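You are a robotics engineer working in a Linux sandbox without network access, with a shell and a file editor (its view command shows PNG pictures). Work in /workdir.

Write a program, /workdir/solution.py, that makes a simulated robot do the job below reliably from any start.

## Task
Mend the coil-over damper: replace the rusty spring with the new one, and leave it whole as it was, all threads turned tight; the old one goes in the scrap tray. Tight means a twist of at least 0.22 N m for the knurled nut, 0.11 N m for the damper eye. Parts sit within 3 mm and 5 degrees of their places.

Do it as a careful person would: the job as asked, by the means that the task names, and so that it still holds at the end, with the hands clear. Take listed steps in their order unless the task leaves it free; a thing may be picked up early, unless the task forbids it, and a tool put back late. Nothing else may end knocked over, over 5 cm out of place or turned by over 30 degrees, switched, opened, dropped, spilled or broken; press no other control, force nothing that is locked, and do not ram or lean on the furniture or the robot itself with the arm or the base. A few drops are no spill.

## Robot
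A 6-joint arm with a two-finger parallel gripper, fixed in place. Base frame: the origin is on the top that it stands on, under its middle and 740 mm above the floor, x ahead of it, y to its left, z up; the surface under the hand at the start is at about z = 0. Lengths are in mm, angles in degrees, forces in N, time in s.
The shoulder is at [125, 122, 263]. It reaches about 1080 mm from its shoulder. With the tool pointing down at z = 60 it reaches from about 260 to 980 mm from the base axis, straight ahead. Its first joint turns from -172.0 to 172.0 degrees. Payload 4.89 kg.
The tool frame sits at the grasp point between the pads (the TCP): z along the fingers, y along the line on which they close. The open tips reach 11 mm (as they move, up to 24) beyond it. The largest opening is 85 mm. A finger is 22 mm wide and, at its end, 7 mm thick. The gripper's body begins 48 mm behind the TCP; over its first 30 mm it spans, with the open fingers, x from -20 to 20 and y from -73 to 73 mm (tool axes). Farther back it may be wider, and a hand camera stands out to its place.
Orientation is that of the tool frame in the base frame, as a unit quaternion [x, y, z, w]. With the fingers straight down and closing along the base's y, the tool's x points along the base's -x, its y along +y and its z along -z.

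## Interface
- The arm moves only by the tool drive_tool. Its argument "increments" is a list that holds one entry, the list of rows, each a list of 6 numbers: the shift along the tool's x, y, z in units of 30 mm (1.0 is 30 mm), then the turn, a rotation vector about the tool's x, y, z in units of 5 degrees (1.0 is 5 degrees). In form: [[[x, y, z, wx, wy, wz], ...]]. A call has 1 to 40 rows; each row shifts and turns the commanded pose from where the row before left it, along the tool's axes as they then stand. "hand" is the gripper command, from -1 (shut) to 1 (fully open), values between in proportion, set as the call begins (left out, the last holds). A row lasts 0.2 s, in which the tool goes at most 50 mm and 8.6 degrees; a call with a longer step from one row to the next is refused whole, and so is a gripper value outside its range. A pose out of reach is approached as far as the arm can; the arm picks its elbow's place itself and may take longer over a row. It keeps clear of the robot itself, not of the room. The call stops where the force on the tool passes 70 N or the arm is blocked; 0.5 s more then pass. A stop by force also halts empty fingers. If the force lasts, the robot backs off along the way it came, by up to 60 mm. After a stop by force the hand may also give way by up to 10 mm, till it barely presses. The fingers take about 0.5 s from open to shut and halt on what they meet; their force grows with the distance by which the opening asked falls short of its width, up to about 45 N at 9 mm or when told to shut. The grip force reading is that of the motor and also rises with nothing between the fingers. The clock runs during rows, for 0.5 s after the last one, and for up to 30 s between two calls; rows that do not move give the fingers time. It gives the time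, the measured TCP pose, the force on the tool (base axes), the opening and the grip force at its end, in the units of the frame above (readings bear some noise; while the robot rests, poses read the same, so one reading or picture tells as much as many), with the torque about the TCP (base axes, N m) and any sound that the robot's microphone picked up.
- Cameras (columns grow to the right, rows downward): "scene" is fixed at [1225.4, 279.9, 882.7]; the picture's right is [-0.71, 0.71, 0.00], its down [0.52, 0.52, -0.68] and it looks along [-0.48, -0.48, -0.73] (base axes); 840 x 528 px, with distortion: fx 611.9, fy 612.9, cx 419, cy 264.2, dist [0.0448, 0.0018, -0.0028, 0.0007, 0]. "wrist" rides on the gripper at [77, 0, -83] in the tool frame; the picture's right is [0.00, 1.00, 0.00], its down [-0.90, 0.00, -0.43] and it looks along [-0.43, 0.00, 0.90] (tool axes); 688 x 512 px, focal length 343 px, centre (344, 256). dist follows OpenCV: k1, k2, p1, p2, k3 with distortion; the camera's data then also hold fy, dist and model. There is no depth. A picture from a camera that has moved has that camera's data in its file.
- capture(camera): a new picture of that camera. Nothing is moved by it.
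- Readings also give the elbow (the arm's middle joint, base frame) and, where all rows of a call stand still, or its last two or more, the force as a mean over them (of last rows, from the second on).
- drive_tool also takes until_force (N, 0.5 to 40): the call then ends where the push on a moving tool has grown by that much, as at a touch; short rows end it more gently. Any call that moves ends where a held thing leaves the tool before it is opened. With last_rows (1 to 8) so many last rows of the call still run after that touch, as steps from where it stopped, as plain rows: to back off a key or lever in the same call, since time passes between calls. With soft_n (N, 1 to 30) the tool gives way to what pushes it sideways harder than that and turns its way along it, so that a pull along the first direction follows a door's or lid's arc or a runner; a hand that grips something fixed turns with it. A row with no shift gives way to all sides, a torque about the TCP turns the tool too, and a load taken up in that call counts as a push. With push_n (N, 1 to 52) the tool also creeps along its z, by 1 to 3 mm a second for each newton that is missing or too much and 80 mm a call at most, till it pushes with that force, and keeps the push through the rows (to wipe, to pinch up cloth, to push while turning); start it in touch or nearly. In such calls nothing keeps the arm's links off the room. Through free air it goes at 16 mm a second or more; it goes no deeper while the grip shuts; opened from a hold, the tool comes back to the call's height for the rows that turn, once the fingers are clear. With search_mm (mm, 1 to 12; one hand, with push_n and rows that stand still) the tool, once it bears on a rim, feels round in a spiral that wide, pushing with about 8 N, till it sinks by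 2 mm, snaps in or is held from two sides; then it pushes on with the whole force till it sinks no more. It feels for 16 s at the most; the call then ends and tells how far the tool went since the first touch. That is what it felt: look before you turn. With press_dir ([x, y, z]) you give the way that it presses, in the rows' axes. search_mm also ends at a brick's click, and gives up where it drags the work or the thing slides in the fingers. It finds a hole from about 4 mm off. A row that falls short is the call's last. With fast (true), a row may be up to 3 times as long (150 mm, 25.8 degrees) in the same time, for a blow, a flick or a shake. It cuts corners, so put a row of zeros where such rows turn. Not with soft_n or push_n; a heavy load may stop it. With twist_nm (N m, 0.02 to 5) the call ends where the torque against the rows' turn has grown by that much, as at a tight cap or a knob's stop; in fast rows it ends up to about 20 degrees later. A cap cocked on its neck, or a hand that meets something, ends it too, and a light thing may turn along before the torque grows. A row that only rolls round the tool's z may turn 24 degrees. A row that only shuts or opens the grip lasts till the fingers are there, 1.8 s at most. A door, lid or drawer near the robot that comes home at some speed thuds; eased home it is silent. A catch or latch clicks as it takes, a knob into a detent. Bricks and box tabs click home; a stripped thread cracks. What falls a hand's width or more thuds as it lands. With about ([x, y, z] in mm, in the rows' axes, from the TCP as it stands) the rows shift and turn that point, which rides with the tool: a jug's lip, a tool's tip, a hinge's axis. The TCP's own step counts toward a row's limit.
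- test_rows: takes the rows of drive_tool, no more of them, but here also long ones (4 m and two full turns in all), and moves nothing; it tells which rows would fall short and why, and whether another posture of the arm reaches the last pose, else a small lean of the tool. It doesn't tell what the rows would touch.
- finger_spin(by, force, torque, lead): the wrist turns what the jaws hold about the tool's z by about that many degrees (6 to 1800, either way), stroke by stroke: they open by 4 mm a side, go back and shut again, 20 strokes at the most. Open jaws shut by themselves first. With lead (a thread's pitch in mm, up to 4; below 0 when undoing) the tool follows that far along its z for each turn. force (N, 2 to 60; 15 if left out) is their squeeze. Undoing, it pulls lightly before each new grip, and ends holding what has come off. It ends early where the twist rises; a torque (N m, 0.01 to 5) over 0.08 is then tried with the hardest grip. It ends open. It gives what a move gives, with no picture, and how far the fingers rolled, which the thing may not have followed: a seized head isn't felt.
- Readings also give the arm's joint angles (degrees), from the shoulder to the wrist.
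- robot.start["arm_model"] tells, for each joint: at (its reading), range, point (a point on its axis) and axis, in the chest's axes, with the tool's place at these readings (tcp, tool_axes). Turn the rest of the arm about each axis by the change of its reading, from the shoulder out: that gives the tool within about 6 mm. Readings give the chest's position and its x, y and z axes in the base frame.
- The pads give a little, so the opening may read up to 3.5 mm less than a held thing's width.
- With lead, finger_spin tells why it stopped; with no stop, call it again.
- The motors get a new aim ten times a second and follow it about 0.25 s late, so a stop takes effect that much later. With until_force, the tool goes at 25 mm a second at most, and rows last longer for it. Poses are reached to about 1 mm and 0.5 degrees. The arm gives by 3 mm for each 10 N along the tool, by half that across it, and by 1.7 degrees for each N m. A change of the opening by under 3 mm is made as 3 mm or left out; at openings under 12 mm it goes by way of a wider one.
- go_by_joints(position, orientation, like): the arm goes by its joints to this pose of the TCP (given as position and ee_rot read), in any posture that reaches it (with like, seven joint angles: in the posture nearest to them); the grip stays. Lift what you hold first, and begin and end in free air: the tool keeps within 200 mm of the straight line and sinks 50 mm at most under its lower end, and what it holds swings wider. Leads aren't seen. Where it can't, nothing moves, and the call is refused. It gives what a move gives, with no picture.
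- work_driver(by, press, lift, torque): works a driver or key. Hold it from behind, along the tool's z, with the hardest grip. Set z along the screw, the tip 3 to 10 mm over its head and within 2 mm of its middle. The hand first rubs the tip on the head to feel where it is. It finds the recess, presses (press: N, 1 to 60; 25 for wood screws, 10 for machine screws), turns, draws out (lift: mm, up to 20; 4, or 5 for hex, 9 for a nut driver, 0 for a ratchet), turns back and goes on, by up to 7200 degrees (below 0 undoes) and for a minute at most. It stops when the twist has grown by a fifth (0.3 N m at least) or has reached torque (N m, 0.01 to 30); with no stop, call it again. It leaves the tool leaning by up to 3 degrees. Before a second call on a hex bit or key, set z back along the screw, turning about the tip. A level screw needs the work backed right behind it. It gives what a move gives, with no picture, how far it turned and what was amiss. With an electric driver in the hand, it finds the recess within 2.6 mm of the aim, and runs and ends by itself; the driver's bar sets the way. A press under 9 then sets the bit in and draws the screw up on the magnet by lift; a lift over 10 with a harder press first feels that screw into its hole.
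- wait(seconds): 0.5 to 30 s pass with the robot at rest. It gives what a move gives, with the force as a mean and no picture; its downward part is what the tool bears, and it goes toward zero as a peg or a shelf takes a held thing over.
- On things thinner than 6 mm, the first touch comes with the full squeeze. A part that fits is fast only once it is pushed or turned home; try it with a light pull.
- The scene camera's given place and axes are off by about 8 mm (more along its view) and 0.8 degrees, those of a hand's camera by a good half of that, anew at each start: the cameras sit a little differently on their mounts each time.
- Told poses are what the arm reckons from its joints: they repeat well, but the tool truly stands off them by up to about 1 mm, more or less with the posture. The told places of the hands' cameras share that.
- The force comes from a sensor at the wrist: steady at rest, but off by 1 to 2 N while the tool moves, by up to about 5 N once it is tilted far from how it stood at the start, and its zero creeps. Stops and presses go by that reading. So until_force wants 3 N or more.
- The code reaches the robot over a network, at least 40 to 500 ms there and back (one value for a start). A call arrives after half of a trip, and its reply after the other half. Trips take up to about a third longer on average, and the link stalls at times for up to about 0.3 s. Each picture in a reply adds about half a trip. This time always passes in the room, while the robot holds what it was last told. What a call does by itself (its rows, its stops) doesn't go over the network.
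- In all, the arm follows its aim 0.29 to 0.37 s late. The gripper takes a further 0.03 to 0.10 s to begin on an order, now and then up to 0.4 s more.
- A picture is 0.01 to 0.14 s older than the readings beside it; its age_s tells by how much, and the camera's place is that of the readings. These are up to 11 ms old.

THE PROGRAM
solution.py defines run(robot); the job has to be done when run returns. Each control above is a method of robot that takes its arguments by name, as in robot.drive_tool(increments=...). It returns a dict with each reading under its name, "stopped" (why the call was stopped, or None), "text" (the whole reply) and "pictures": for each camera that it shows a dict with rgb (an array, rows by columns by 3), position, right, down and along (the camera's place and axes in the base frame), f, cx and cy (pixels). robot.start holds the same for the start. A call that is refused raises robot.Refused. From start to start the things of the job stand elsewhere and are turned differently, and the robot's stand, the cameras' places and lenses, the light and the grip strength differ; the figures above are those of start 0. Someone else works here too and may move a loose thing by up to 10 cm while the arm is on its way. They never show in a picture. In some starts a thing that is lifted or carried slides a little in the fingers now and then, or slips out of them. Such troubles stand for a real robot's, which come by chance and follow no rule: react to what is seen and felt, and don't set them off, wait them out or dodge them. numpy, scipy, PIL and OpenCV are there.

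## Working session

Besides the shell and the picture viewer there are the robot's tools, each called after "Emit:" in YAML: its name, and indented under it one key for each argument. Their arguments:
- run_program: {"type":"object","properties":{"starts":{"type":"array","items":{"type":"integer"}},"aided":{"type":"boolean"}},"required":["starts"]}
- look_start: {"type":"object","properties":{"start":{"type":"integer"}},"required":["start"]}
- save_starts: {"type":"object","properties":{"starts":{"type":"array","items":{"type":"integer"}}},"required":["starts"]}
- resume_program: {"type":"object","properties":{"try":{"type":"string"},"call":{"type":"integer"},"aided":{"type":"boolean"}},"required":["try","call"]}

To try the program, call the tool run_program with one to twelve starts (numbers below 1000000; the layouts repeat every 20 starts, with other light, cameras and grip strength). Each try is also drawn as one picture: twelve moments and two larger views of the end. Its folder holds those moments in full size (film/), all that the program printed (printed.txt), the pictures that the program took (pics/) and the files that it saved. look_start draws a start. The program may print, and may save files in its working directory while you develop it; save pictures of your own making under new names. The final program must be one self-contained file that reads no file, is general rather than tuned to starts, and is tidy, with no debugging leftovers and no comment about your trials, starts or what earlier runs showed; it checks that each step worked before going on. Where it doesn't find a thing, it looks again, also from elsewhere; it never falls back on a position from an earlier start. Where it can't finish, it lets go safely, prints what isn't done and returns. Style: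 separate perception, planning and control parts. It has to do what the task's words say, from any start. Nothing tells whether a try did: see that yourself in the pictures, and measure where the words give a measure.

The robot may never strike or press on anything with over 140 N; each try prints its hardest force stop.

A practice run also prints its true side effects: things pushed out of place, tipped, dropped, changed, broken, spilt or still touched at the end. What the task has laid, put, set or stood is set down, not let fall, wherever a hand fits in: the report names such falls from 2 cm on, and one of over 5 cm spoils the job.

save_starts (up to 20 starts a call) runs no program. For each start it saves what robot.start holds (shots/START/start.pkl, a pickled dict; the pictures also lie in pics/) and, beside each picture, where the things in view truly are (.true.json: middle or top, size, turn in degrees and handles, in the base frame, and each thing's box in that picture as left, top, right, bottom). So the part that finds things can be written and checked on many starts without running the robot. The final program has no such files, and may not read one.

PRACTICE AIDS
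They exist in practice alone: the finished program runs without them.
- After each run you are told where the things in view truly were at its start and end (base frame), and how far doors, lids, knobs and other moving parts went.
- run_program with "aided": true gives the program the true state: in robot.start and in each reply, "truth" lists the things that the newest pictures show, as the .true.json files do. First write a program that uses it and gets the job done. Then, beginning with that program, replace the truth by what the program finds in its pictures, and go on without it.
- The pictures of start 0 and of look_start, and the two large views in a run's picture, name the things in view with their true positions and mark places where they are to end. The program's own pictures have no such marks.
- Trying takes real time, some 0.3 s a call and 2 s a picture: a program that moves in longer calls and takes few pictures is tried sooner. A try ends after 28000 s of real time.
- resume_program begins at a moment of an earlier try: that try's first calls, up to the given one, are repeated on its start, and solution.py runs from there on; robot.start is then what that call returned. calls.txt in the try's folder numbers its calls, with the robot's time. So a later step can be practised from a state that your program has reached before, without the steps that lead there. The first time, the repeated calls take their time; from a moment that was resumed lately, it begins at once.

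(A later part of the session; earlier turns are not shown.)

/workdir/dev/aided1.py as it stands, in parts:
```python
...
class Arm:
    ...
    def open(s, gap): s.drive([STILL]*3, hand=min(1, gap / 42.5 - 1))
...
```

```bash
cd /workdir; grep -h 'STOP' runs/009*/printed.txt | cut -c1-330; f(){ grep -v -E '^\[(undo|do[0-9]|creep)' runs/009_start$1/printed.txt | sed -e 's/\["stopped.*//' -e 's/lean=\[[^]]*\] //' -e 's/   TRUE//' -e 's/\.0\b//g' | cut -c1-105; }; f 15 | tail -n +43 | grep -E 'carry|gripped|over'; f 8 | tail -8 | head -6; for s in 1 2 4 8 9 15; do echo $s $(grep -h -E 'TRUE (carry|lifted|over)' runs/009_start$s/printed.txt | python3 -c "
import sys,re,ast
last={}
for l in sys.stdin:
    m=re.search(r'(\w+) \[.*rel (\[.*?\]) gap ([\d.]+)',l)
    if not m: continue
    n=m.group(1); r=ast.literal_eval(m.group(2))
    if n in last and abs(last[n]-r[2])>1.3 and float(m.group(3))>5: print(n,last[n],r[2],end='; ')
    last[n]=r[2]
"); done
```

```text
[!!STOP] t=278.6 p=[810.0, -154.8, 235.3] d=[0.0, 0.0, 0.0] yaw=-8.6 lean=[29.8, -4.3] F=[-0.5, -1.7, -1.4] T=[0.16, -0.16, 0.14] gap=0.0 gf=31.3 ['stopped in row 5: the held thing left the tool; the commanded pose is now the measured one']
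[!!STOP] t=347.3 p=[782.3, -97.8, 255.0] d=[0.0, 0.0, 0.0] yaw=-10.1 lean=[1.5, 1.4] F=[1.3, 1.2, 6.0] T=[0.17, -0.11, 0.06] gap=0.0 gf=0.2 ['stops so far: 1, the hardest at 107 N', 'stopped in row 10: the force on the tool passed its limit at 107 N (the readings are from after the stop); the commanded pose is now the measured o
[!!STOP] t=348.8 p=[802.1, -130.8, 265.6] d=[0.0, 0.0, 0.0] yaw=-10.1 lean=[2.2, 1.0] F=[-0.6, 0.8, 5.6] T=[0.15, -0.01, 0.01] gap=0.0 gf=0.2 ['stops so far: 2, the hardest at 107 N', 'stopped in row 4: the force on the tool passed its limit at 81 N (the readings are from after the stop); the commanded pose is now the measured o
[!!STOP] t=511.0 p=[810.7, -156.3, 227.9] d=[0.0, 0.0, 0.0] yaw=-21.6 lean=[-0.2, -0.1] F=[0.5, -0.9, 0.6] T=[0.08, -0.07, 0.01] gap=0.0 gf=31.1 ['stops so far: 2, the hardest at 107 N', 'stopped in row 6: the held thing left the tool; the commanded pose is now the measured one']
[!!STOP] t=283.4 p=[265.5, -484.8, 199.3] d=[0.0, 0.0, 0.0] yaw=-55.9 lean=[-0.1, -0.4] F=[0.1, -0.3, -0.6] T=[0.02, 0.02, -0.02] gap=0.0 gf=23.9 ['stopped in row 4: the held thing left the tool; the commanded pose is now the measured one']
 carry new [890, -173, 244] yaw 107 tilt 0 rel [-0.5, 1.4, -41.4] gap 49.3 gf 38.4 t 315.5
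 carry new [809, -154, 245] yaw 107 tilt 0 rel [-0.7, 0.8, -41.1] gap 49.3 gf 39 t 317.6
 over rod new [809, -154, 237] yaw 107 tilt 0 rel [-1, 1, -40.7] gap 49.3 gf 38.9 t 319
 hover ret [681, 45, 8] yaw -177 tilt 0 rel [-0.3, 0.4, -91.3] gap 80.3 gf 0.1 t 335
 gripped ret [715, 66, 8] yaw -168 tilt 0 rel [33.7, 21.5, -19.2] gap 0 gf 31.6 t 339.4
 carry ret [715, 66, 8] yaw -168 tilt 0 rel [33.8, 21.3, -49.1] gap 0 gf 31 t 341.5
 carry ret [715, 66, 8] yaw -168 tilt 0 rel [34.3, 20.9, -219.1] gap 0 gf 31.3 t 344.5
 carry ret [715, 66, 8] yaw -168 tilt 0 rel [-67.3, 163.8, -247] gap 0 gf 0.2 t 347.3
 over rod ret [715, 66, 8] yaw -168 tilt 0 rel [-87.1, 196.8, -257.6] gap 0 gf 0.2 t 348.8
 hover nut [770, 15, 5] yaw -86 tilt 0 rel [-0.3, -0.5, -94.9] gap 60.5 gf 0.1 t 360.2
 gripped nut [770, 16, 5] yaw -86 tilt 0 rel [0.2, 0.5, -20.7] gap 32.8 gf 38.8 t 364.3
 carry nut [771, 16, 35] yaw -86 tilt 0 rel [1, 0.8, -20.6] gap 32.8 gf 38.7 t 366.4
 carry nut [770, 16, 205] yaw -86 tilt 0 rel [-0.2, 0.8, -20.7] gap 32.8 gf 38.6 t 369.6
 carry nut [808, -148, 207] yaw 53 tilt 3 rel [-0.4, 1.7, -18.8] gap 32.8 gf 38.3 t 374.5
 over rod nut [808, -148, 207] yaw 53 tilt 5 rel [-0.8, 2, -17.9] gap 32.8 gf 38.2 t 375.8
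 hover eye [691, -45, 21] yaw -11 tilt 0 rel [-0.1, -0.2, -79] gap 44.6 gf 0.1 t 416.1
 gripped eye [691, -44, 21] yaw -11 tilt 1 rel [0, 0.8, -21] gap 15.8 gf 38.7 t 419.9
 carry eye [691, -44, 51] yaw -11 tilt 1 rel [0, 1, -20.3] gap 15.8 gf 39 t 422
 carry eye [691, -44, 221] yaw -11 tilt 0 rel [-0.1, 1, -21.2] gap 15.8 gf 38.4 t 425.1
 carry eye [811, -154, 221] yaw 0 tilt 1 rel [0.9, 1.2, -21.1] gap 15.8 gf 39 t 427.8
 over rod eye [811, -154, 213] yaw 0 tilt 1 rel [0.6, 1.2, -20.3] gap 15.8 gf 38.8 t 429.2
 carry eye [456, -521, 51] yaw -56 tilt 0 rel [0, -1.1, -21.1] gap 15.8 gf 31.8 t 444.1
 carry eye [456, -520, 221] yaw -56 tilt 0 rel [-0.3, -0.1, -21.3] gap 15.8 gf 31.3 t 446.7
 carry eye [463, -683, 219] yaw -45 tilt 4 rel [0.3, -1.1, -23.5] gap 15.8 gf 31.8 t 449.3
 over rod eye [463, -682, 211] yaw -45 tilt 4 rel [0.5, -0.1, -23.1] gap 15.8 gf 31.7 t 450.4
[touch] t=452.7 p=[462.6, -681.9, 223.1] d=[0, 0, 0] yaw=-45.2 F=[1.2, 0.4, -1.4] T=[-0.04, -0.08, 0.02] 
  eye [463, -682, 200] yaw -45 tilt 0 rel [0.4, -0.1, -23.1] gap 15.8 gf 31.6 t 452.7
1 nut -21.1 -16.9;
2
4 ret -18.3 -19.6;
8 nut -20.0 -13.3; nut -14.3 -18.5; eye -21.3 -23.5;
9
15 nut -20.7 -18.8;
```

```bash
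cd /workdir; f(){ cat runs/009_start$1/printed.txt | sed -e 's/\["stopped.*//' -e 's/   TRUE//' -e 's/\.0\b//g' | cut -c1-140; }; f 8 | sed -n '/parked eye/,/parked nut/p'; f 1 | grep ' nut ' | cut -c1-100; f 4 | grep ' ret ' | cut -c1-100 | head -6
```

```text
 parked eye [457, -520, 21] yaw -56 tilt 0 rel [1.1, -1, -108.9] gap 41.8 gf 0 t 113.8
[undo0] t=127.9 p=[463.4, -682, 187.9] d=[0.3, -0, -2.3] yaw=83.2 lean=[-0.2, 0.2] F=[0.1, -0.8, -4] T=[-0.05, -0.02, -0.01] gap=32.8 gf=30.
[undo1] t=138.8 p=[463.4, -681.9, 189.2] d=[0.3, 0.1, -2.3] yaw=83.1 lean=[0.2, -0] F=[-0.1, -1, -4.3] T=[0, -0.01, -0.02] gap=32.8 gf=31.3 
[undo2] t=149.7 p=[463.5, -681.8, 190.2] d=[0.4, 0.2, -2.5] yaw=83.1 lean=[-0.2, 0] F=[-0.1, -1, -6.7] T=[-0.06, -0.11, -0.03] gap=32.8 gf=3
[undo3] t=160.6 p=[463.2, -682.1, 191.7] d=[0.1, -0.1, -2.3] yaw=83.1 lean=[0.2, -0] F=[0.2, -0.7, -4.1] T=[-0.03, 0, -0.02] gap=32.8 gf=31.
[undo4] t=171.6 p=[463.4, -682, 192.9] d=[0.3, -0, -2.3] yaw=83 lean=[0, 0.2] F=[0.2, -0.9, -6.5] T=[-0.09, -0.06, 0] gap=32.8 gf=31.7 []
[undo5] t=182.5 p=[463.4, -681.9, 193.8] d=[0.3, 0.1, -2.7] yaw=83.1 lean=[0, 0.2] F=[0.1, -0.9, -6.7] T=[-0.03, -0.04, -0.01] gap=32.8 gf=3
[undo6] t=193.4 p=[463.3, -682.3, 195.2] d=[0.2, -0.3, -2.5] yaw=83.1 lean=[-0.1, 0.1] F=[0.6, -0.6, -6.5] T=[-0.08, -0.04, -0.01] gap=32.8 
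[undo7] t=204.3 p=[463.1, -682.3, 199.2] d=[-0, -0.3, 0.2] yaw=83.4 lean=[0, 0.2] F=[0.2, 0.2, -0.5] T=[-0.05, 0.07, -0.01] gap=32.8 gf=31.7
 free nut [463, -682, 179] yaw 8 tilt 0 rel [-0.1, 0.3, -20.2] gap 32.8 gf 31.7 t 204.3
[lift] t=206.7 p=[463.3, -682, 226] d=[0.2, -0, 0.5] yaw=83.4 lean=[0, 0.2] F=[0, 0, -0.6] T=[-0.07, -0.01, -0.01] gap=32.8 gf=31.7 []
 lifted nut [463, -682, 206] yaw 8 tilt 0 rel [-0.3, 0, -20] gap 32.8 gf 31.7 t 206.7
 carry nut [555, -533, 212] yaw -131 tilt 0 rel [0.2, -0.1, -13.3] gap 32.8 gf 31.6 t 211.5
 carry nut [554, -533, 19] yaw -131 tilt 0 rel [-0.1, 0, -14.3] gap 32.8 gf 31.6 t 214.2
[set] t=217.8 p=[554.1, -533, 23.3] d=[0, 0, 0] yaw=-55.8 lean=[0, 0] F=[0, -0.2, 0.5] T=[-0.02, -0.04, 0] gap=32.8 gf=32.5 
  nut [554, -533, 10] yaw -131 tilt 0 rel [-0.1, 0, -13.3] gap 32.8 gf 32.5 t 217.8
 parked nut [554, -533, 5] yaw -131 tilt 0 rel [-1.4, 0.2, -124.8] gap 54.7 gf 0.1 t 221.1
 free nut [810, -155, 179] yaw 53 tilt 0 rel [0, 0, -19.9] gap 32.9 gf 36.7 t 196.4
 lifted nut [810, -155, 206] yaw 53 tilt 0 rel [-0.2, -0.3, -19.6] gap 32.9 gf 37.1 t 198.7
 carry nut [770, 15, 205] yaw -86 tilt 0 rel [-0.1, -0.2, -20.3] gap 32.9 gf 36.9 t 203.6
 carry nut [770, 15, 13] yaw -86 tilt 0 rel [0, 0.4, -20.3] gap 32.9 gf 36.5 t 206.4
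  nut [770, 14, 5] yaw -86 tilt 0 rel [0, -0.4, -19.6] gap 32.9 gf 36.6 t 209.5
 parked nut [770, 14, 5] yaw -86 tilt 0 rel [-0.1, -1.3, -125.3] gap 54.8 gf 0 t 212.8
  nut [770, 14, 5] yaw -86 tilt 0 rel [-40.1, 169.4, -254.5] gap 75.6 gf 0.1 t 316.7
 hover nut [770, 14, 5] yaw -86 tilt 0 rel [0.1, -0.8, -95.6] gap 60.4 gf 0.2 t 321.6
 down nut [770, 14, 5] yaw -86 tilt 0 rel [0.1, -0.4, -20.5] gap 60.4 gf 0.2 t 323.5
 gripped nut [770, 14, 5] yaw -86 tilt 0 rel [0.1, -0.4, -20.5] gap 32.9 gf 36.8 t 325.2
 carry nut [770, 14, 34] yaw -86 tilt 0 rel [0.1, -0.6, -20.9] gap 32.9 gf 36.6 t 326.9
 carry nut [770, 14, 204] yaw -86 tilt 0 rel [0, -0.2, -21.1] gap 32.9 gf 37.3 t 329.7
 carry nut [810, -155, 208] yaw 53 tilt 0 rel [0.1, -0.2, -16.9] gap 32.9 gf 37.2 t 334.6
 over rod nut [810, -155, 200] yaw 53 tilt 0 rel [0.1, 0, -16.4] gap 32.9 gf 36.6 t 335.7
  nut [810, -155, 176] yaw 53 tilt 0 rel [0.1, -0.2, -16.3] gap 32.9 gf 36.5 t 339.4
  nut [810, -155, 167] yaw 44 tilt 0 rel [0, 0, -18.2] gap 33.1 gf 36.4 t 424.1
  nut [810, -155, 167] yaw 43 tilt 0 rel [0, 0, -18.2] gap 48 gf 0.1 t 425.7
 free ret [760, -155, 154] yaw -179 tilt 0 rel [0.1, 0.3, -18.3] gap 52.8 gf 28.7 t 247.8
 lifted ret [760, -155, 208] yaw -179 tilt 0 rel [0, 0.1, -17.7] gap 52.8 gf 29 t 251.2
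 carry ret [630, 45, 208] yaw -179 tilt 0 rel [-0.3, 0.3, -18.6] gap 52.8 gf 28.5 t 254.8
 carry ret [630, 45, 16] yaw -179 tilt 0 rel [0.1, 0.3, -18.3] gap 52.8 gf 29.1 t 257.6
  ret [630, 45, 8] yaw -179 tilt 0 rel [-0.5, 0.1, -18] gap 52.8 gf 28.9 t 260.9
 parked ret [630, 45, 8] yaw -179 tilt 0 rel [0.7, 0, -122.7] gap 74.8 gf 0.1 t 264.2
```

```bash
cd /workdir; ls runs/009_start4/*.pkl | xargs -n1 basename | tr '\n' ' '; cat > dev/pm.py <<'EOF'
import sys, pickle, numpy as np, cv2
def pm(files, out, cols=3, scale=1.0, crop=None):
    ims=[]
    for f in files:
        im=pickle.load(open(f,'rb'))['pic']['rgb'] if isinstance(f,str) else f
        if crop: im=im[crop[1]:crop[3],crop[0]:crop[2]]
        im=cv2.resize(im,None,fx=scale,fy=scale,interpolation=cv2.INTER_AREA if scale<1 else cv2.INTER_CUBIC)
        ims.append(im)
    h=max(i.shape[0] for i in ims); w=max(i.shape[1] for i in ims)
    W=np.zeros((h*((len(ims)+cols-1)//cols),w*cols,3),np.uint8)
    for i,im in enumerate(ims): W[(i//cols)*h:(i//cols)*h+im.shape[0],(i%cols)*w:(i%cols)*w+im.shape[1]]=im
    cv2.imwrite(out,W[...,::-1])
if __name__=='__main__':
    crop=None if sys.argv[4]=='-' else list(map(int,sys.argv[4].split(',')))
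    pm(sys.argv[5:],sys.argv[1],int(sys.argv[2]),float(sys.argv[3]),crop)
EOF
python3 dev/pm.py pics/m.png 6 1 214,180,474,480 $(for s in 1 4 8; do ls runs/009_start$s/*onrod*.pkl; ls runs/009_start$s/*over_eye*.pkl | tail -1;  ls runs/009_start$s/*fitted_eye*.pkl; done)
python3 -c "
import pickle,numpy as np
from scipy.spatial.transform import Rotation as Rot
for s in range(20):
    d=pickle.load(open(f'shots/{s}/start.pkl','rb')); p=d['pictures']['wrist']; R=Rot.from_quat(d['ee_rot']).as_matrix()
    print(s,np.round(R.T@(p['position']-np.array(d['position'])),0),np.round(R.T@p['along'],2),end=' | ')
"
```

```text
001_survey.pkl 002_survey.pkl 003_scene.pkl 004_cal.pkl 005_cal.pkl 006_cal.pkl 007_cal.pkl 008_cal.pkl 009_cal.pkl 010_cal.pkl 011_held_eye.pkl 012_held_eye.pkl 013_over_eye.pkl 014_held_nut.pkl 015_held_nut.pkl 016_over_nut.pkl 017_held_ret.pkl 018_held_ret.pkl 019_over_ret.pkl 020_scene.pkl 021_bare_spring.pkl 022_held_old.pkl 023_held_old.pkl 024_over_old.pkl 025_bare.pkl 026_scene.pkl 027_over_new.pkl 028_grip_new.pkl 029_held_new.pkl 030_onrod_new.pkl 031_fitted_new.pkl 032_scene.pkl 033_over_ret.pkl 034_grip_ret.pkl 035_held_ret.pkl 036_onrod_ret.pkl 037_fitted_ret.pkl 038_scene.pkl 039_over_nut.pkl 040_grip_nut.pkl 041_held_nut.pkl 042_onrod_nut.pkl 043_fitted_nut.pkl 044_scene.pkl 045_over_eye.pkl 046_grip_eye.pkl 047_held_eye.pkl 048_onrod_eye.pkl 049_fitted_eye.pkl 050_end.pkl 051_scene.pkl 0 [ 77.  -0. -83.] [-0.43 -0.    0.9 ] | 1 [ 77.  -0. -83.] [-0.43 -0.    0.9 ] | 2 [ 77.   0. -83.] [-0.43 -0.    0.9 ] | 3 [ 77.   0. -83.] [-0.43 -0.    0.9 ] | 4 [ 77.   0. -83.] [-0.43  0.    0.9 ] | 5 [ 77.   0. -83.] [-0.43 -0.    0.9 ] | 6 [ 77.   0. -83.] [-0.43 -0.    0.9 ] | 7 [ 77.  -0. -83.] [-0.43  0.    0.9 ] | 8 [ 77.  -0. -83.] [-0.43  0.    0.9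 ] | 9 [ 77.  -0. -83.] [-0.43 -0.    0.9 ] | 10 [ 77.  -0. -83.] [-0.43 -0.    0.9 ] | 11 [ 77.   0. -83.] [-0.43 -0.    0.9 ] | 12 [ 77.  -0. -83.] [-0.43 -0.    0.9 ] | 13 [ 77.   0. -83.] [-0.43 -0.    0.9 ] | 14 [ 77.  -0. -83.] [-0.43 -0.    0.9 ] | 15 [ 77.  -0. -83.] [-0.43 -0.    0.9 ] | 16 [ 77.   0. -83.] [-0.43  0.    0.9 ] | 17 [ 77.   0. -83.] [-0.43 -0.    0.9 ] | 18 [ 77.   0. -83.] [-0.43 -0.    0.9 ] | 19 [ 77.   0. -83.] [-0.43  0.    0.9 ] | 
```

View /workdir/pics/m.png

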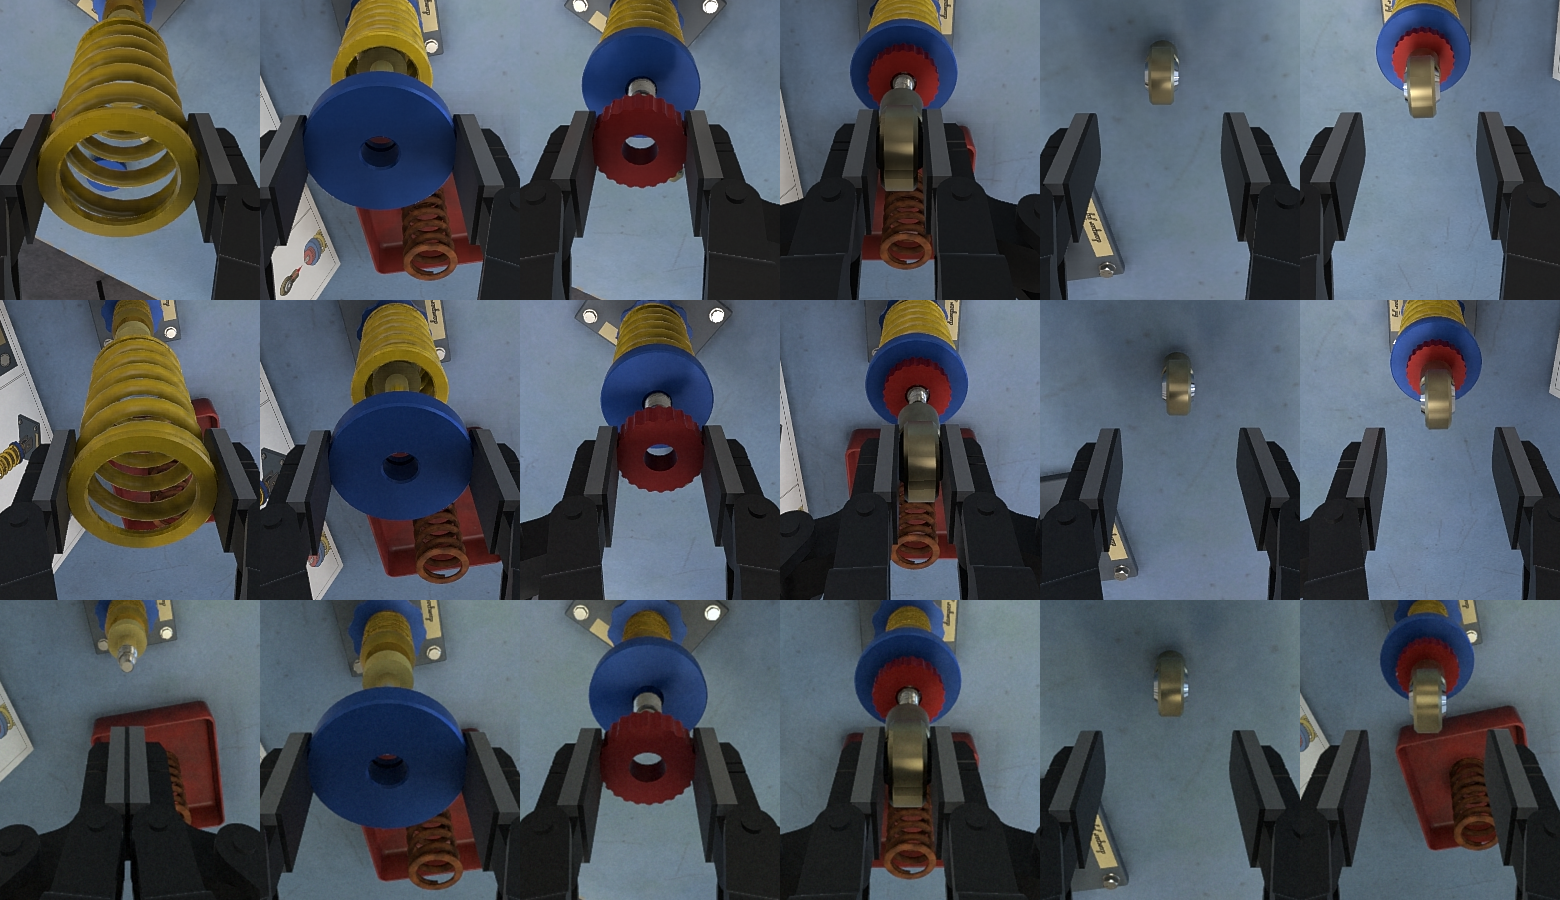

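```bash
cd /workdir; ls; ls dev runs; cat dev/aided1.py
```

```text
dev
pics
runs
shots
solution.py
start0
dev:
aided1.py
e1.py
e2.py
e3.py
e4.py
e5.py
e6.py
lib0.py
mont.py
pm.py
rect.py

runs:
002_start0
003_start0
004_start0
005_start0
006_start0
007_start0
008_start0
009_start1
009_start15
009_start2
009_start4
009_start8
009_start9
import math, pickle
import numpy as np
from scipy.spatial.transform import Rotation as Rot
DOWN = np.diag([-1.0, 1.0, -1.0])
STILL = [0.0]*6
def attitude(yaw, lean=(0, 0)):
    tip = Rot.from_rotvec([lean[1], -lean[0], 0], degrees=True)
    return (tip * Rot.from_euler('z', yaw, degrees=True)).as_matrix() @ DOWN
def tip_reach(gap):
    s = 0.63 - (85 - gap) / 114
    return 11.3 + 57 * (math.sqrt(1 - s*s) - 0.777)
class Arm:
    def __init__(s, robot):
        s.robot = robot; s.state = robot.start
        s.aim = s.position; s.aim_R = s.rotation; s.n = 1; s.k = 0
    position = property(lambda s: np.array(s.state['position'], float))
    rotation = property(lambda s: Rot.from_quat(s.state['ee_rot']).as_matrix())
    force = property(lambda s: np.array(s.state.get('mean force', s.state['wrist_force']), float))
    twist = property(lambda s: s.state['ft_torque'][2])
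    gap = property(lambda s: s.state['finger_gap'])
    def angles(s, R):
        z = R[:, 2]; h = math.hypot(z[0], z[1])
        lean = z[:2] / max(h, 1e-9) * math.degrees(math.atan2(h, -z[2]))
        M = attitude(0, lean).T @ R
        yaw = -math.degrees(math.atan2(M[1, 0], M[0, 0]))
        j = s.state['joint angles']; ref = j[0] - j[6]
        return ref + (yaw - ref + 180) % 360 - 180, lean
    yaw = property(lambda s: s.angles(s.aim_R)[0])
    def log(s, tag):
        l = s.state; y, lean = s.angles(s.rotation)
        ex = [x[:150] for x in l['text'].split('\n') if not x.startswith(('time_s','position','ee_rot','wrist_force','ft_torque','finger_gap','grasp_force','joint','elbow','chest','truth','mean force'))]
        print(f"[{tag}] t={l['time_s']} p={l['position']} d={np.round(s.position-s.aim,1).tolist()} yaw={y:.1f} lean={np.round(lean,1).tolist()} F={np.round(s.force,1).tolist()} T={l['ft_torque']} gap={l['finger_gap']} gf={l['grasp_force']} {ex}")
    def drive(s, rows, free=False, **k):
        for i in range(0, len(rows), 40):
            part = [[float(v) for v in r] for r in rows[i:i+40]]
            s.state = s.robot.drive_tool(increments=[part], **k)
            if s.state['stopped'] or 'out of reach' in s.state['text']:
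                s.aim, s.aim_R = s.position, s.rotation; s.n = 1
                if 'asked' not in str(s.state['stopped']): s.log('!!STOP')
                return False
            for r in part:
                s.aim = s.aim + s.aim_R @ np.array(r[:3]) * 30
                s.aim_R = s.aim_R @ Rot.from_rotvec(np.array(r[3:]) * 5, degrees=True).as_matrix()
        if free:
            s.n += 1; g = max(0.15, 1 / s.n)
            s.aim = s.aim + g * (s.position - s.aim)
            s.aim_R = s.aim_R @ Rot.from_rotvec(g * Rot.from_matrix(s.aim_R.T @ s.rotation).as_rotvec()).as_matrix()
        return True
    def rows(s, p, yaw=None, lean=(0, 0), step=35):
        y0, l0 = s.angles(s.aim_R); yaw = y0 if yaw is None else yaw
        p = np.array(p, float); lean = np.array(lean, float)
        n = max(1, math.ceil(np.linalg.norm(p - s.aim) / step), math.ceil(math.hypot(yaw - y0, np.linalg.norm(lean - l0)) / 8))
        R = s.aim_R; out = []
        for i in range(1, n + 1):
            Rn = attitude(y0 + (yaw - y0) * i / n, l0 + (lean - l0) * i / n)
            out.append([*(R.T @ (p - s.aim) / n / 30), *(Rot.from_matrix(R.T @ Rn).as_rotvec(degrees=True) / 5)])
            R = Rn
        return out
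    def move(s, p, yaw=None, lean=(0, 0), step=35, still=0, free=True, **k):
        return s.drive(s.rows(p, yaw, lean, step) + [STILL]*still, free=free, **k)
    def exact(s, p, yaw=None, lean=(0, 0), step=35):
        p = np.array(p, float); s.move(p, yaw, lean, step, still=1)
    def shift(s, d, step=10, still=0, **k):
        d = np.array(d, float); n = max(1, math.ceil(np.linalg.norm(d) / step))
        return s.drive([[*(s.aim_R.T @ d / n / 30), 0, 0, 0]] * n + [STILL]*still, **k)
    def roll_rows(s, deg, step=23):
        n = max(1, math.ceil(abs(deg) / step))
        return [[0, 0, 0, 0, 0, -deg / n / 5]] * n
    def roll(s, deg, step=23, still=0, **k):
        return s.drive(s.roll_rows(deg, step) + [STILL]*still, **k)
    def open(s, gap): s.drive([STILL]*3, hand=min(1, gap / 42.5 - 1))
    def shut(s): s.drive([STILL]*4, hand=-1)
    def snap(s, name, cam='wrist'):
        r = s.robot.capture(camera=cam); pic = r['pictures'][cam]; s.k += 1
        pickle.dump({'pic': pic, 'state': {k: v for k, v in s.state.items() if k not in ('pictures', 'truth')}, 'truth': r.get('truth')}, open(f'{s.k:03d}_{name}.pkl', 'wb'))
        return {x['name']: x for x in r.get('truth', [])}
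NAMES = dict(eye='damper eye', nut='knurled nut', ret='spring retainer', old='rusty spring', new='new spring', tray='scrap tray')
def tr(a, name, tag='', fresh=False):
    T = a.snap('scene', 'scene') if fresh else {x['name']: x for x in a.state.get('truth', [])}
    t = T.get(NAMES[name])
    if t is None: print('   TRUE', tag, name, 'unseen'); return None
    c = np.array(t.get('centre', t.get('top')))
    print('   TRUE', tag, name, c.tolist(), 'yaw', t['yaw'], 'tilt', t.get('tilt'), 'rel', np.round(c - a.position, 1).tolist(), 'gap', a.gap, 'gf', a.state['grasp_force'], 't', a.state['time_s'])
    return t
def unscrew(a, c, z, lo, stroke, pitch, gap):
    a.move([*c, 260], lo, hand=gap/42.5-1)
    a.exact([*c, z], lo)
    for k in range(14):
        a.shut(); z0 = a.position[2]; f0 = a.force[2]
        lead = pitch * stroke / 360
        a.drive(a.roll_rows(stroke) + [[0, 0, -(lead + 2.5)/30, 0, 0, 0]] + [STILL]*3)
        a.log(f'undo{k}')
        if a.position[2] - z0 > lead + 1.5 and a.force[2] - f0 > -3.5: return True
        a.drive([[0, 0, 2.5/30, 0, 0, 0]] + [STILL]*2, hand=gap/42.5-1); a.roll(-stroke)
def screw(a, c, hi, stroke, pitch, gap, torque, name):
    a.shift([0, 0, -35], step=2, until_force=3, still=0); a.log('touch'); tr(a, name)
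    z = a.position[2]; total = dict(eye=1440, nut=2160)[name]; done = 0
    for k in range(14):
        lead = pitch * stroke / 360
        fast = np.clip(total - 50 - done, 0, stroke)
        rows = [[0, 0, (lead + 0.6)/30, 0, 0, 0]] + (a.roll_rows(-fast, 23) if fast else []) + (a.roll_rows(fast - stroke, 5) if fast < stroke else [])
        ok = a.drive(rows[:39] + [STILL], twist_nm=torque * 0.6); a.log(f'do{k}'); done += stroke
        if not ok: break
        z -= lead
        a.open(gap); a.drive(a.roll_rows(hi - a.yaw) + [[0, 0, -0.6/30, 0, 0, 0]]); a.shut()
    for k in range(20):
        a.roll(-2, still=1); a.log('creep')
        if a.twist > torque: break
    tr(a, name); a.open(gap); tr(a, name)
def carry(a, name, pts, yaw=None, lean=(0, 0)):
    for p in pts:
        a.move(p, yaw, lean, step=25, still=2); tr(a, name, 'carry')
def run(robot):
    a = Arm(robot)
    T = {x['name']: x for x in robot.start['truth']}
    c = np.array(T['damper eye']['centre'][:2]); ey = T['damper eye']['yaw'] - 180
    az = math.degrees(math.atan2(c[1], c[0])); mid = az - 11
    u = np.array([math.cos(math.radians(ey)), math.sin(math.radians(ey))]); v = np.array([-u[1], u[0]])
    a.move([*(c - 150*u), 430], az); a.snap('survey')
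    a.move([*(c - 30*u + 100*v), 430], az); a.snap('survey'); a.snap('scene', 'scene')
    a.move([*c, 340], az, still=1); a.snap('cal')
    for yaw, z, off in ((mid+135, 330, 30), (mid+135, 255, 0), (mid+45, 255, 25), (mid-45, 255, -25), (mid-135, 330, -30), (mid-135, 255, 0)):
        w = np.array([-math.sin(math.radians(yaw)), math.cos(math.radians(yaw))])
        a.move([*(c + off*w), z], yaw, still=1); a.snap('cal')
    ns = np.array(T['new spring']['centre'][:2])
    cand = [c + i*u + j*v for i, j in ((-120, 110), (-40, 170), (-130, 200), (-210, 130), (-220, 40), (50, 140), (-210, 220))]
    spots = [p for p in cand if np.linalg.norm(p - ns) > 110][:3]
    lo = ey + 180 * math.ceil((mid - 165 - ey) / 180)
    grips = {}
    for name, spot in zip(('eye', 'nut', 'ret'), spots):
        if name == 'eye': unscrew(a, c, 215, lo, 180, 1.25, 42); gap = 42
        elif name == 'nut': unscrew(a, c, 186.5, mid-150, 300, 1.5, 48); gap = 55
        else:
            a.move([*c, 260], az, hand=0.8); a.exact([*c, 172.5], az); a.shut(); a.log('grip'); gap = 75
        tr(a, name, 'free'); h = a.position[2] - dict(eye=180.5, nut=173.5, ret=146)[name]
        a.shift([0, 0, 200 + h - a.position[2]], step=5, still=2); a.log('lift'); tr(a, name, 'lifted'); a.snap('held_' + name)
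        carry(a, name, [[*spot, a.aim[2]], [*spot, h + 8]], az)
        a.snap('held_' + name)
        a.shift([0, 0, -20], step=1, until_force=3); a.log('set'); tr(a, name); grips[name] = a.position[2]
        a.open(gap); a.move([*spot, 130], still=1); a.snap('over_' + name); tr(a, name, 'parked'); a.move([*spot, 260])
    tray = np.array(tr(a, 'tray', fresh=True)['top'][:2]); d = tray / np.linalg.norm(tray); ty = math.degrees(math.atan2(d[1], d[0]))
    a.move([*c, 260], ty, hand=0.8); a.snap('bare_spring'); a.move([*c, 230], ty, 30*d); a.exact([*c, 140], ty, 30*d); a.shut(); a.log('grip'); tr(a, 'old')
    carry(a, 'old', [[*c, 275]], ty, 30*d); a.snap('held_old')
    carry(a, 'old', [[*(c + 90*u), 270], [*tray, 150]], ty, 30*d); a.snap('held_old'); tr(a, 'tray')
    a.move([*tray, 92], ty, 30*d, step=20, still=1); a.shift([0, 0, -20], step=1, until_force=3); a.log('set'); tr(a, 'old')
    a.open(80); a.move([*(tray - 50*d), 180], ty, 30*d); a.snap('over_old'); tr(a, 'old', 'left'); a.move([*(tray - 170*d), 300], ty); a.snap('bare')
    grips['new'] = 86
    for name, gap, top in (('new', 80, 300), ('ret', 80, 240), ('nut', 60, 240), ('eye', 45, 260)):
        t = tr(a, name, fresh=True); p = np.array(t['centre'][:2]); yaw = az
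        if name == 'new':
            e = p - c; b = math.degrees(math.atan2(e[1], e[0])) + 180
            if np.linalg.norm(e) < 140: yaw = mid + np.clip((b - mid + 180) % 360 - 180, -160, 160)
        a.move([*a.aim[:2], top]); a.move([*p, top], yaw, hand=gap/42.5-1)
        for k in range(3):
            a.move([*p, 150 if name == 'new' else 100], yaw, still=1); a.snap('over_' + name); t = tr(a, name, 'hover')
            if t is None: t = tr(a, name, fresh=True)
            q = np.array(t['centre'][:2]); moved = np.linalg.norm(q - p) > 2; p = q
            if name == 'eye': yaw = az + (t['yaw'] - az + 90) % 180 - 90
            if not moved: break
            print('MOVED', name)
        a.exact([*p, grips[name]], yaw); tr(a, name, 'down'); a.shut(); a.log('grip'); tr(a, name, 'gripped'); a.snap('grip_' + name)
        h = grips[name]
        carry(a, name, [[*p, h + 30]]); a.snap('held_' + name)
        yaw = dict(new=yaw, ret=az, nut=mid+150, eye=lo+180)[name]
        carry(a, name, [[*p, h + 200]]); carry(a, name, [[*c, h + 200]], yaw)
        a.exact([*c, h + 192], yaw); a.snap('onrod_' + name); tr(a, name, 'over rod')
        if name in ('new', 'ret'):
            a.shift([0, 0, -140 if name == 'new' else -55], step=4, until_force=5); a.log('seat'); tr(a, name); a.open(75); tr(a, name)
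        elif name == 'nut': screw(a, c, yaw, 300, 1.5, 48, 0.42, name)
        else: screw(a, c, yaw, 180, 1.25, 42, 0.21, name)
        a.move([*c, 260], still=1); a.snap('fitted_' + name)
    a.move([*c, 340], az, hand=1); a.snap('end'); a.snap('scene', 'scene')
```

```bash
cd /workdir; cat dev/rect.py dev/mont.py dev/pm.py; ls runs/009_start1; cat shots/0/pics/*scene*.true.json | head -c 3000
```

```text
import numpy as np, cv2, pickle, sys
def proj(pic,P):
    P=np.asarray(P,float); d=P-np.array(pic['position'])
    x=d@np.array(pic['right']); y=d@np.array(pic['down']); z=d@np.array(pic['along'])
    return np.stack([pic['cx']+pic['f']*x/z, pic['cy']+pic['f']*y/z],-1)
def side(pic,c,z0,z1,w=40,s=6):
    c=np.array([c[0],c[1],0.]); d=c-np.array(pic['position']); d[2]=0; d/=np.linalg.norm(d)
    r=np.array([d[1],-d[0],0])
    U,Z=np.meshgrid(np.arange(-w,w,1/s),np.arange(z1,z0,-1/s))
    P=c+U[...,None]*r+Z[...,None]*np.array([0,0,1.])
    uv=proj(pic,P).astype(np.float32)
    im=cv2.remap(pic['rgb'],uv[...,0],uv[...,1],cv2.INTER_CUBIC)
    im=np.clip(im.astype(float)*1.4,0,255).astype(np.uint8)
    for z in range(int(np.ceil(z0/10)*10),int(z1),10):
        y=int((z1-z)*s); cv2.line(im,(0,y),(25,y),(255,255,255),1); cv2.putText(im,str(z),(27,y+4),0,0.4,(255,255,255),1)
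    for u in range(-w,w,5):
        x=int((u+w)*s); cv2.line(im,(x,0),(x,16 if u%10==0 else 8),(255,255,255),1)
    return im
if __name__=='__main__':
    out=sys.argv[1]; cx,cy,z0,z1,s=map(float,sys.argv[2:7])
    ims=[side(pickle.load(open(f,'rb'))['pic'],(cx,cy),z0,z1,s=s) for f in sys.argv[7:]]
    cv2.imwrite(out,np.hstack(ims)[...,::-1])
import sys
from PIL import Image
def mont(files, out, cols=3, scale=1.0):
    ims=[Image.open(f).convert('RGB') for f in files]
    w,h=ims[0].size; w=int(w*scale); h=int(h*scale)
    W=Image.new('RGB',(w*cols,h*((len(ims)+cols-1)//cols)))
    for i,im in enumerate(ims): W.paste(im.resize((w,h),Image.LANCZOS),((i%cols)*w,(i//cols)*h))
    W.save(out)
if __name__=='__main__':
    mont(sys.argv[4:], sys.argv[1], int(sys.argv[2]), float(sys.argv[3]))
import sys, pickle, numpy as np, cv2
def pm(files, out, cols=3, scale=1.0, crop=None):
    ims=[]
    for f in files:
        im=pickle.load(open(f,'rb'))['pic']['rgb'] if isinstance(f,str) else f
        if crop: im=im[crop[1]:crop[3],crop[0]:crop[2]]
        im=cv2.resize(im,None,fx=scale,fy=scale,interpolation=cv2.INTER_AREA if scale<1 else cv2.INTER_CUBIC)
        ims.append(im)
    h=max(i.shape[0] for i in ims); w=max(i.shape[1] for i in ims)
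    W=np.zeros((h*((len(ims)+cols-1)//cols),w*cols,3),np.uint8)
    for i,im in enumerate(ims): W[(i//cols)*h:(i//cols)*h+im.shape[0],(i%cols)*w:(i%cols)*w+im.shape[1]]=im
    cv2.imwrite(out,W[...,::-1])
if __name__=='__main__':
    crop=None if sys.argv[4]=='-' else list(map(int,sys.argv[4].split(',')))
    pm(sys.argv[5:],sys.argv[1],int(sys.argv[2]),float(sys.argv[3]),crop)
001_survey.pkl
002_survey.pkl
003_scene.pkl
004_cal.pkl
005_cal.pkl
006_cal.pkl
007_cal.pkl
008_cal.pkl
009_cal.pkl
010_cal.pkl
011_held_eye.pkl
012_held_eye.pkl
013_over_eye.pkl
014_held_nut.pkl
015_held_nut.pkl
016_over_nut.pkl
017_held_ret.pkl
018_held_ret.pkl
019_over_ret.pkl
020_scene.pkl
021_bare_spring.pkl
022_held_old.pkl
023_held_old.pkl
024_over_old.pkl
025_bare.pkl
026_scene.pkl
027_over_new.pkl
028_grip_new.pkl
029_held_new.pkl
030_onrod_new.pkl
031_fitted_new.pkl
032_scene.pkl
033_over_ret.pkl
034_grip_ret.pkl
035_held_ret.pkl
036_onrod_ret.pkl
037_fitted_ret.pkl
038_scene.pkl
039_over_nut.pkl
040_grip_nut.pkl
041_held_nut.pkl
042_onrod_nut.pkl
043_fitted_nut.pkl
044_scene.pkl
045_over_eye.pkl
046_grip_eye.pkl
047_held_eye.pkl
048_onrod_eye.pkl
049_fitted_eye.pkl
050_end.pkl
051_scene.pkl
calls.txt
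film
film.png
pics
printed.txt
solution.py
{"time_s": 0.0, "things": [{"name": "new spring", "centre": [620.0, -234.0, 45.0], "size": [53.0, 53.0, 91.0], "yaw": -122.0, "tilt": 0, "foot_top_z": [-1.0, 91.0], "box": [441, 228, 470, 279]}, {"name": "spring retainer", "centre": [810.0, -155.0, 154.0], "size": [54.0, 54.0, 16.0], "yaw": 180.0, "tilt": 0, "foot_top_z": [146.0, 162.0], "box": [394, 279, 429, 308]}, {"name": "knurled nut", "centre": [810.0, -155.0, 167.0], "size": [34.0, 34.0, 10.0], "yaw": -180.0, "tilt": 0, "foot_top_z": [162.0, 172.0], "box": [401, 280, 423, 300]}, {"name": "damper eye", "centre": [810.0, -155.0, 194.0], "size": [29.0, 18.0, 42.0], "yaw": 180.0, "tilt": 0, "foot_top_z": [173.0, 216.0], "box": [402, 264, 421, 291]}, {"name": "rusty spring", "centre": [810.0, -155.0, 107.0], "size": [53.0, 53.0, 91.0], "yaw": 180.0, "tilt": 0, "foot_top_z": [61.0, 153.0], "box": [397, 301, 428, 342]}, {"name": "scrap tray", "top": [1030.0, -155.0, 4.0], "size": [164.0, 134.0], "yaw": 180.0}]}
```

```bash
cd /workdir; python dev/pm.py pics/m.png 3 0.8 - runs/009_start1/00[1-9]*.pkl; python dev/pm.py pics/m2.png 3 0.8 - runs/009_start8/00[1-3]*.pkl runs/009_start15/00[1-3]*.pkl runs/009_start4/00[1-3]*.pkl
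```

```text
(no output)
```

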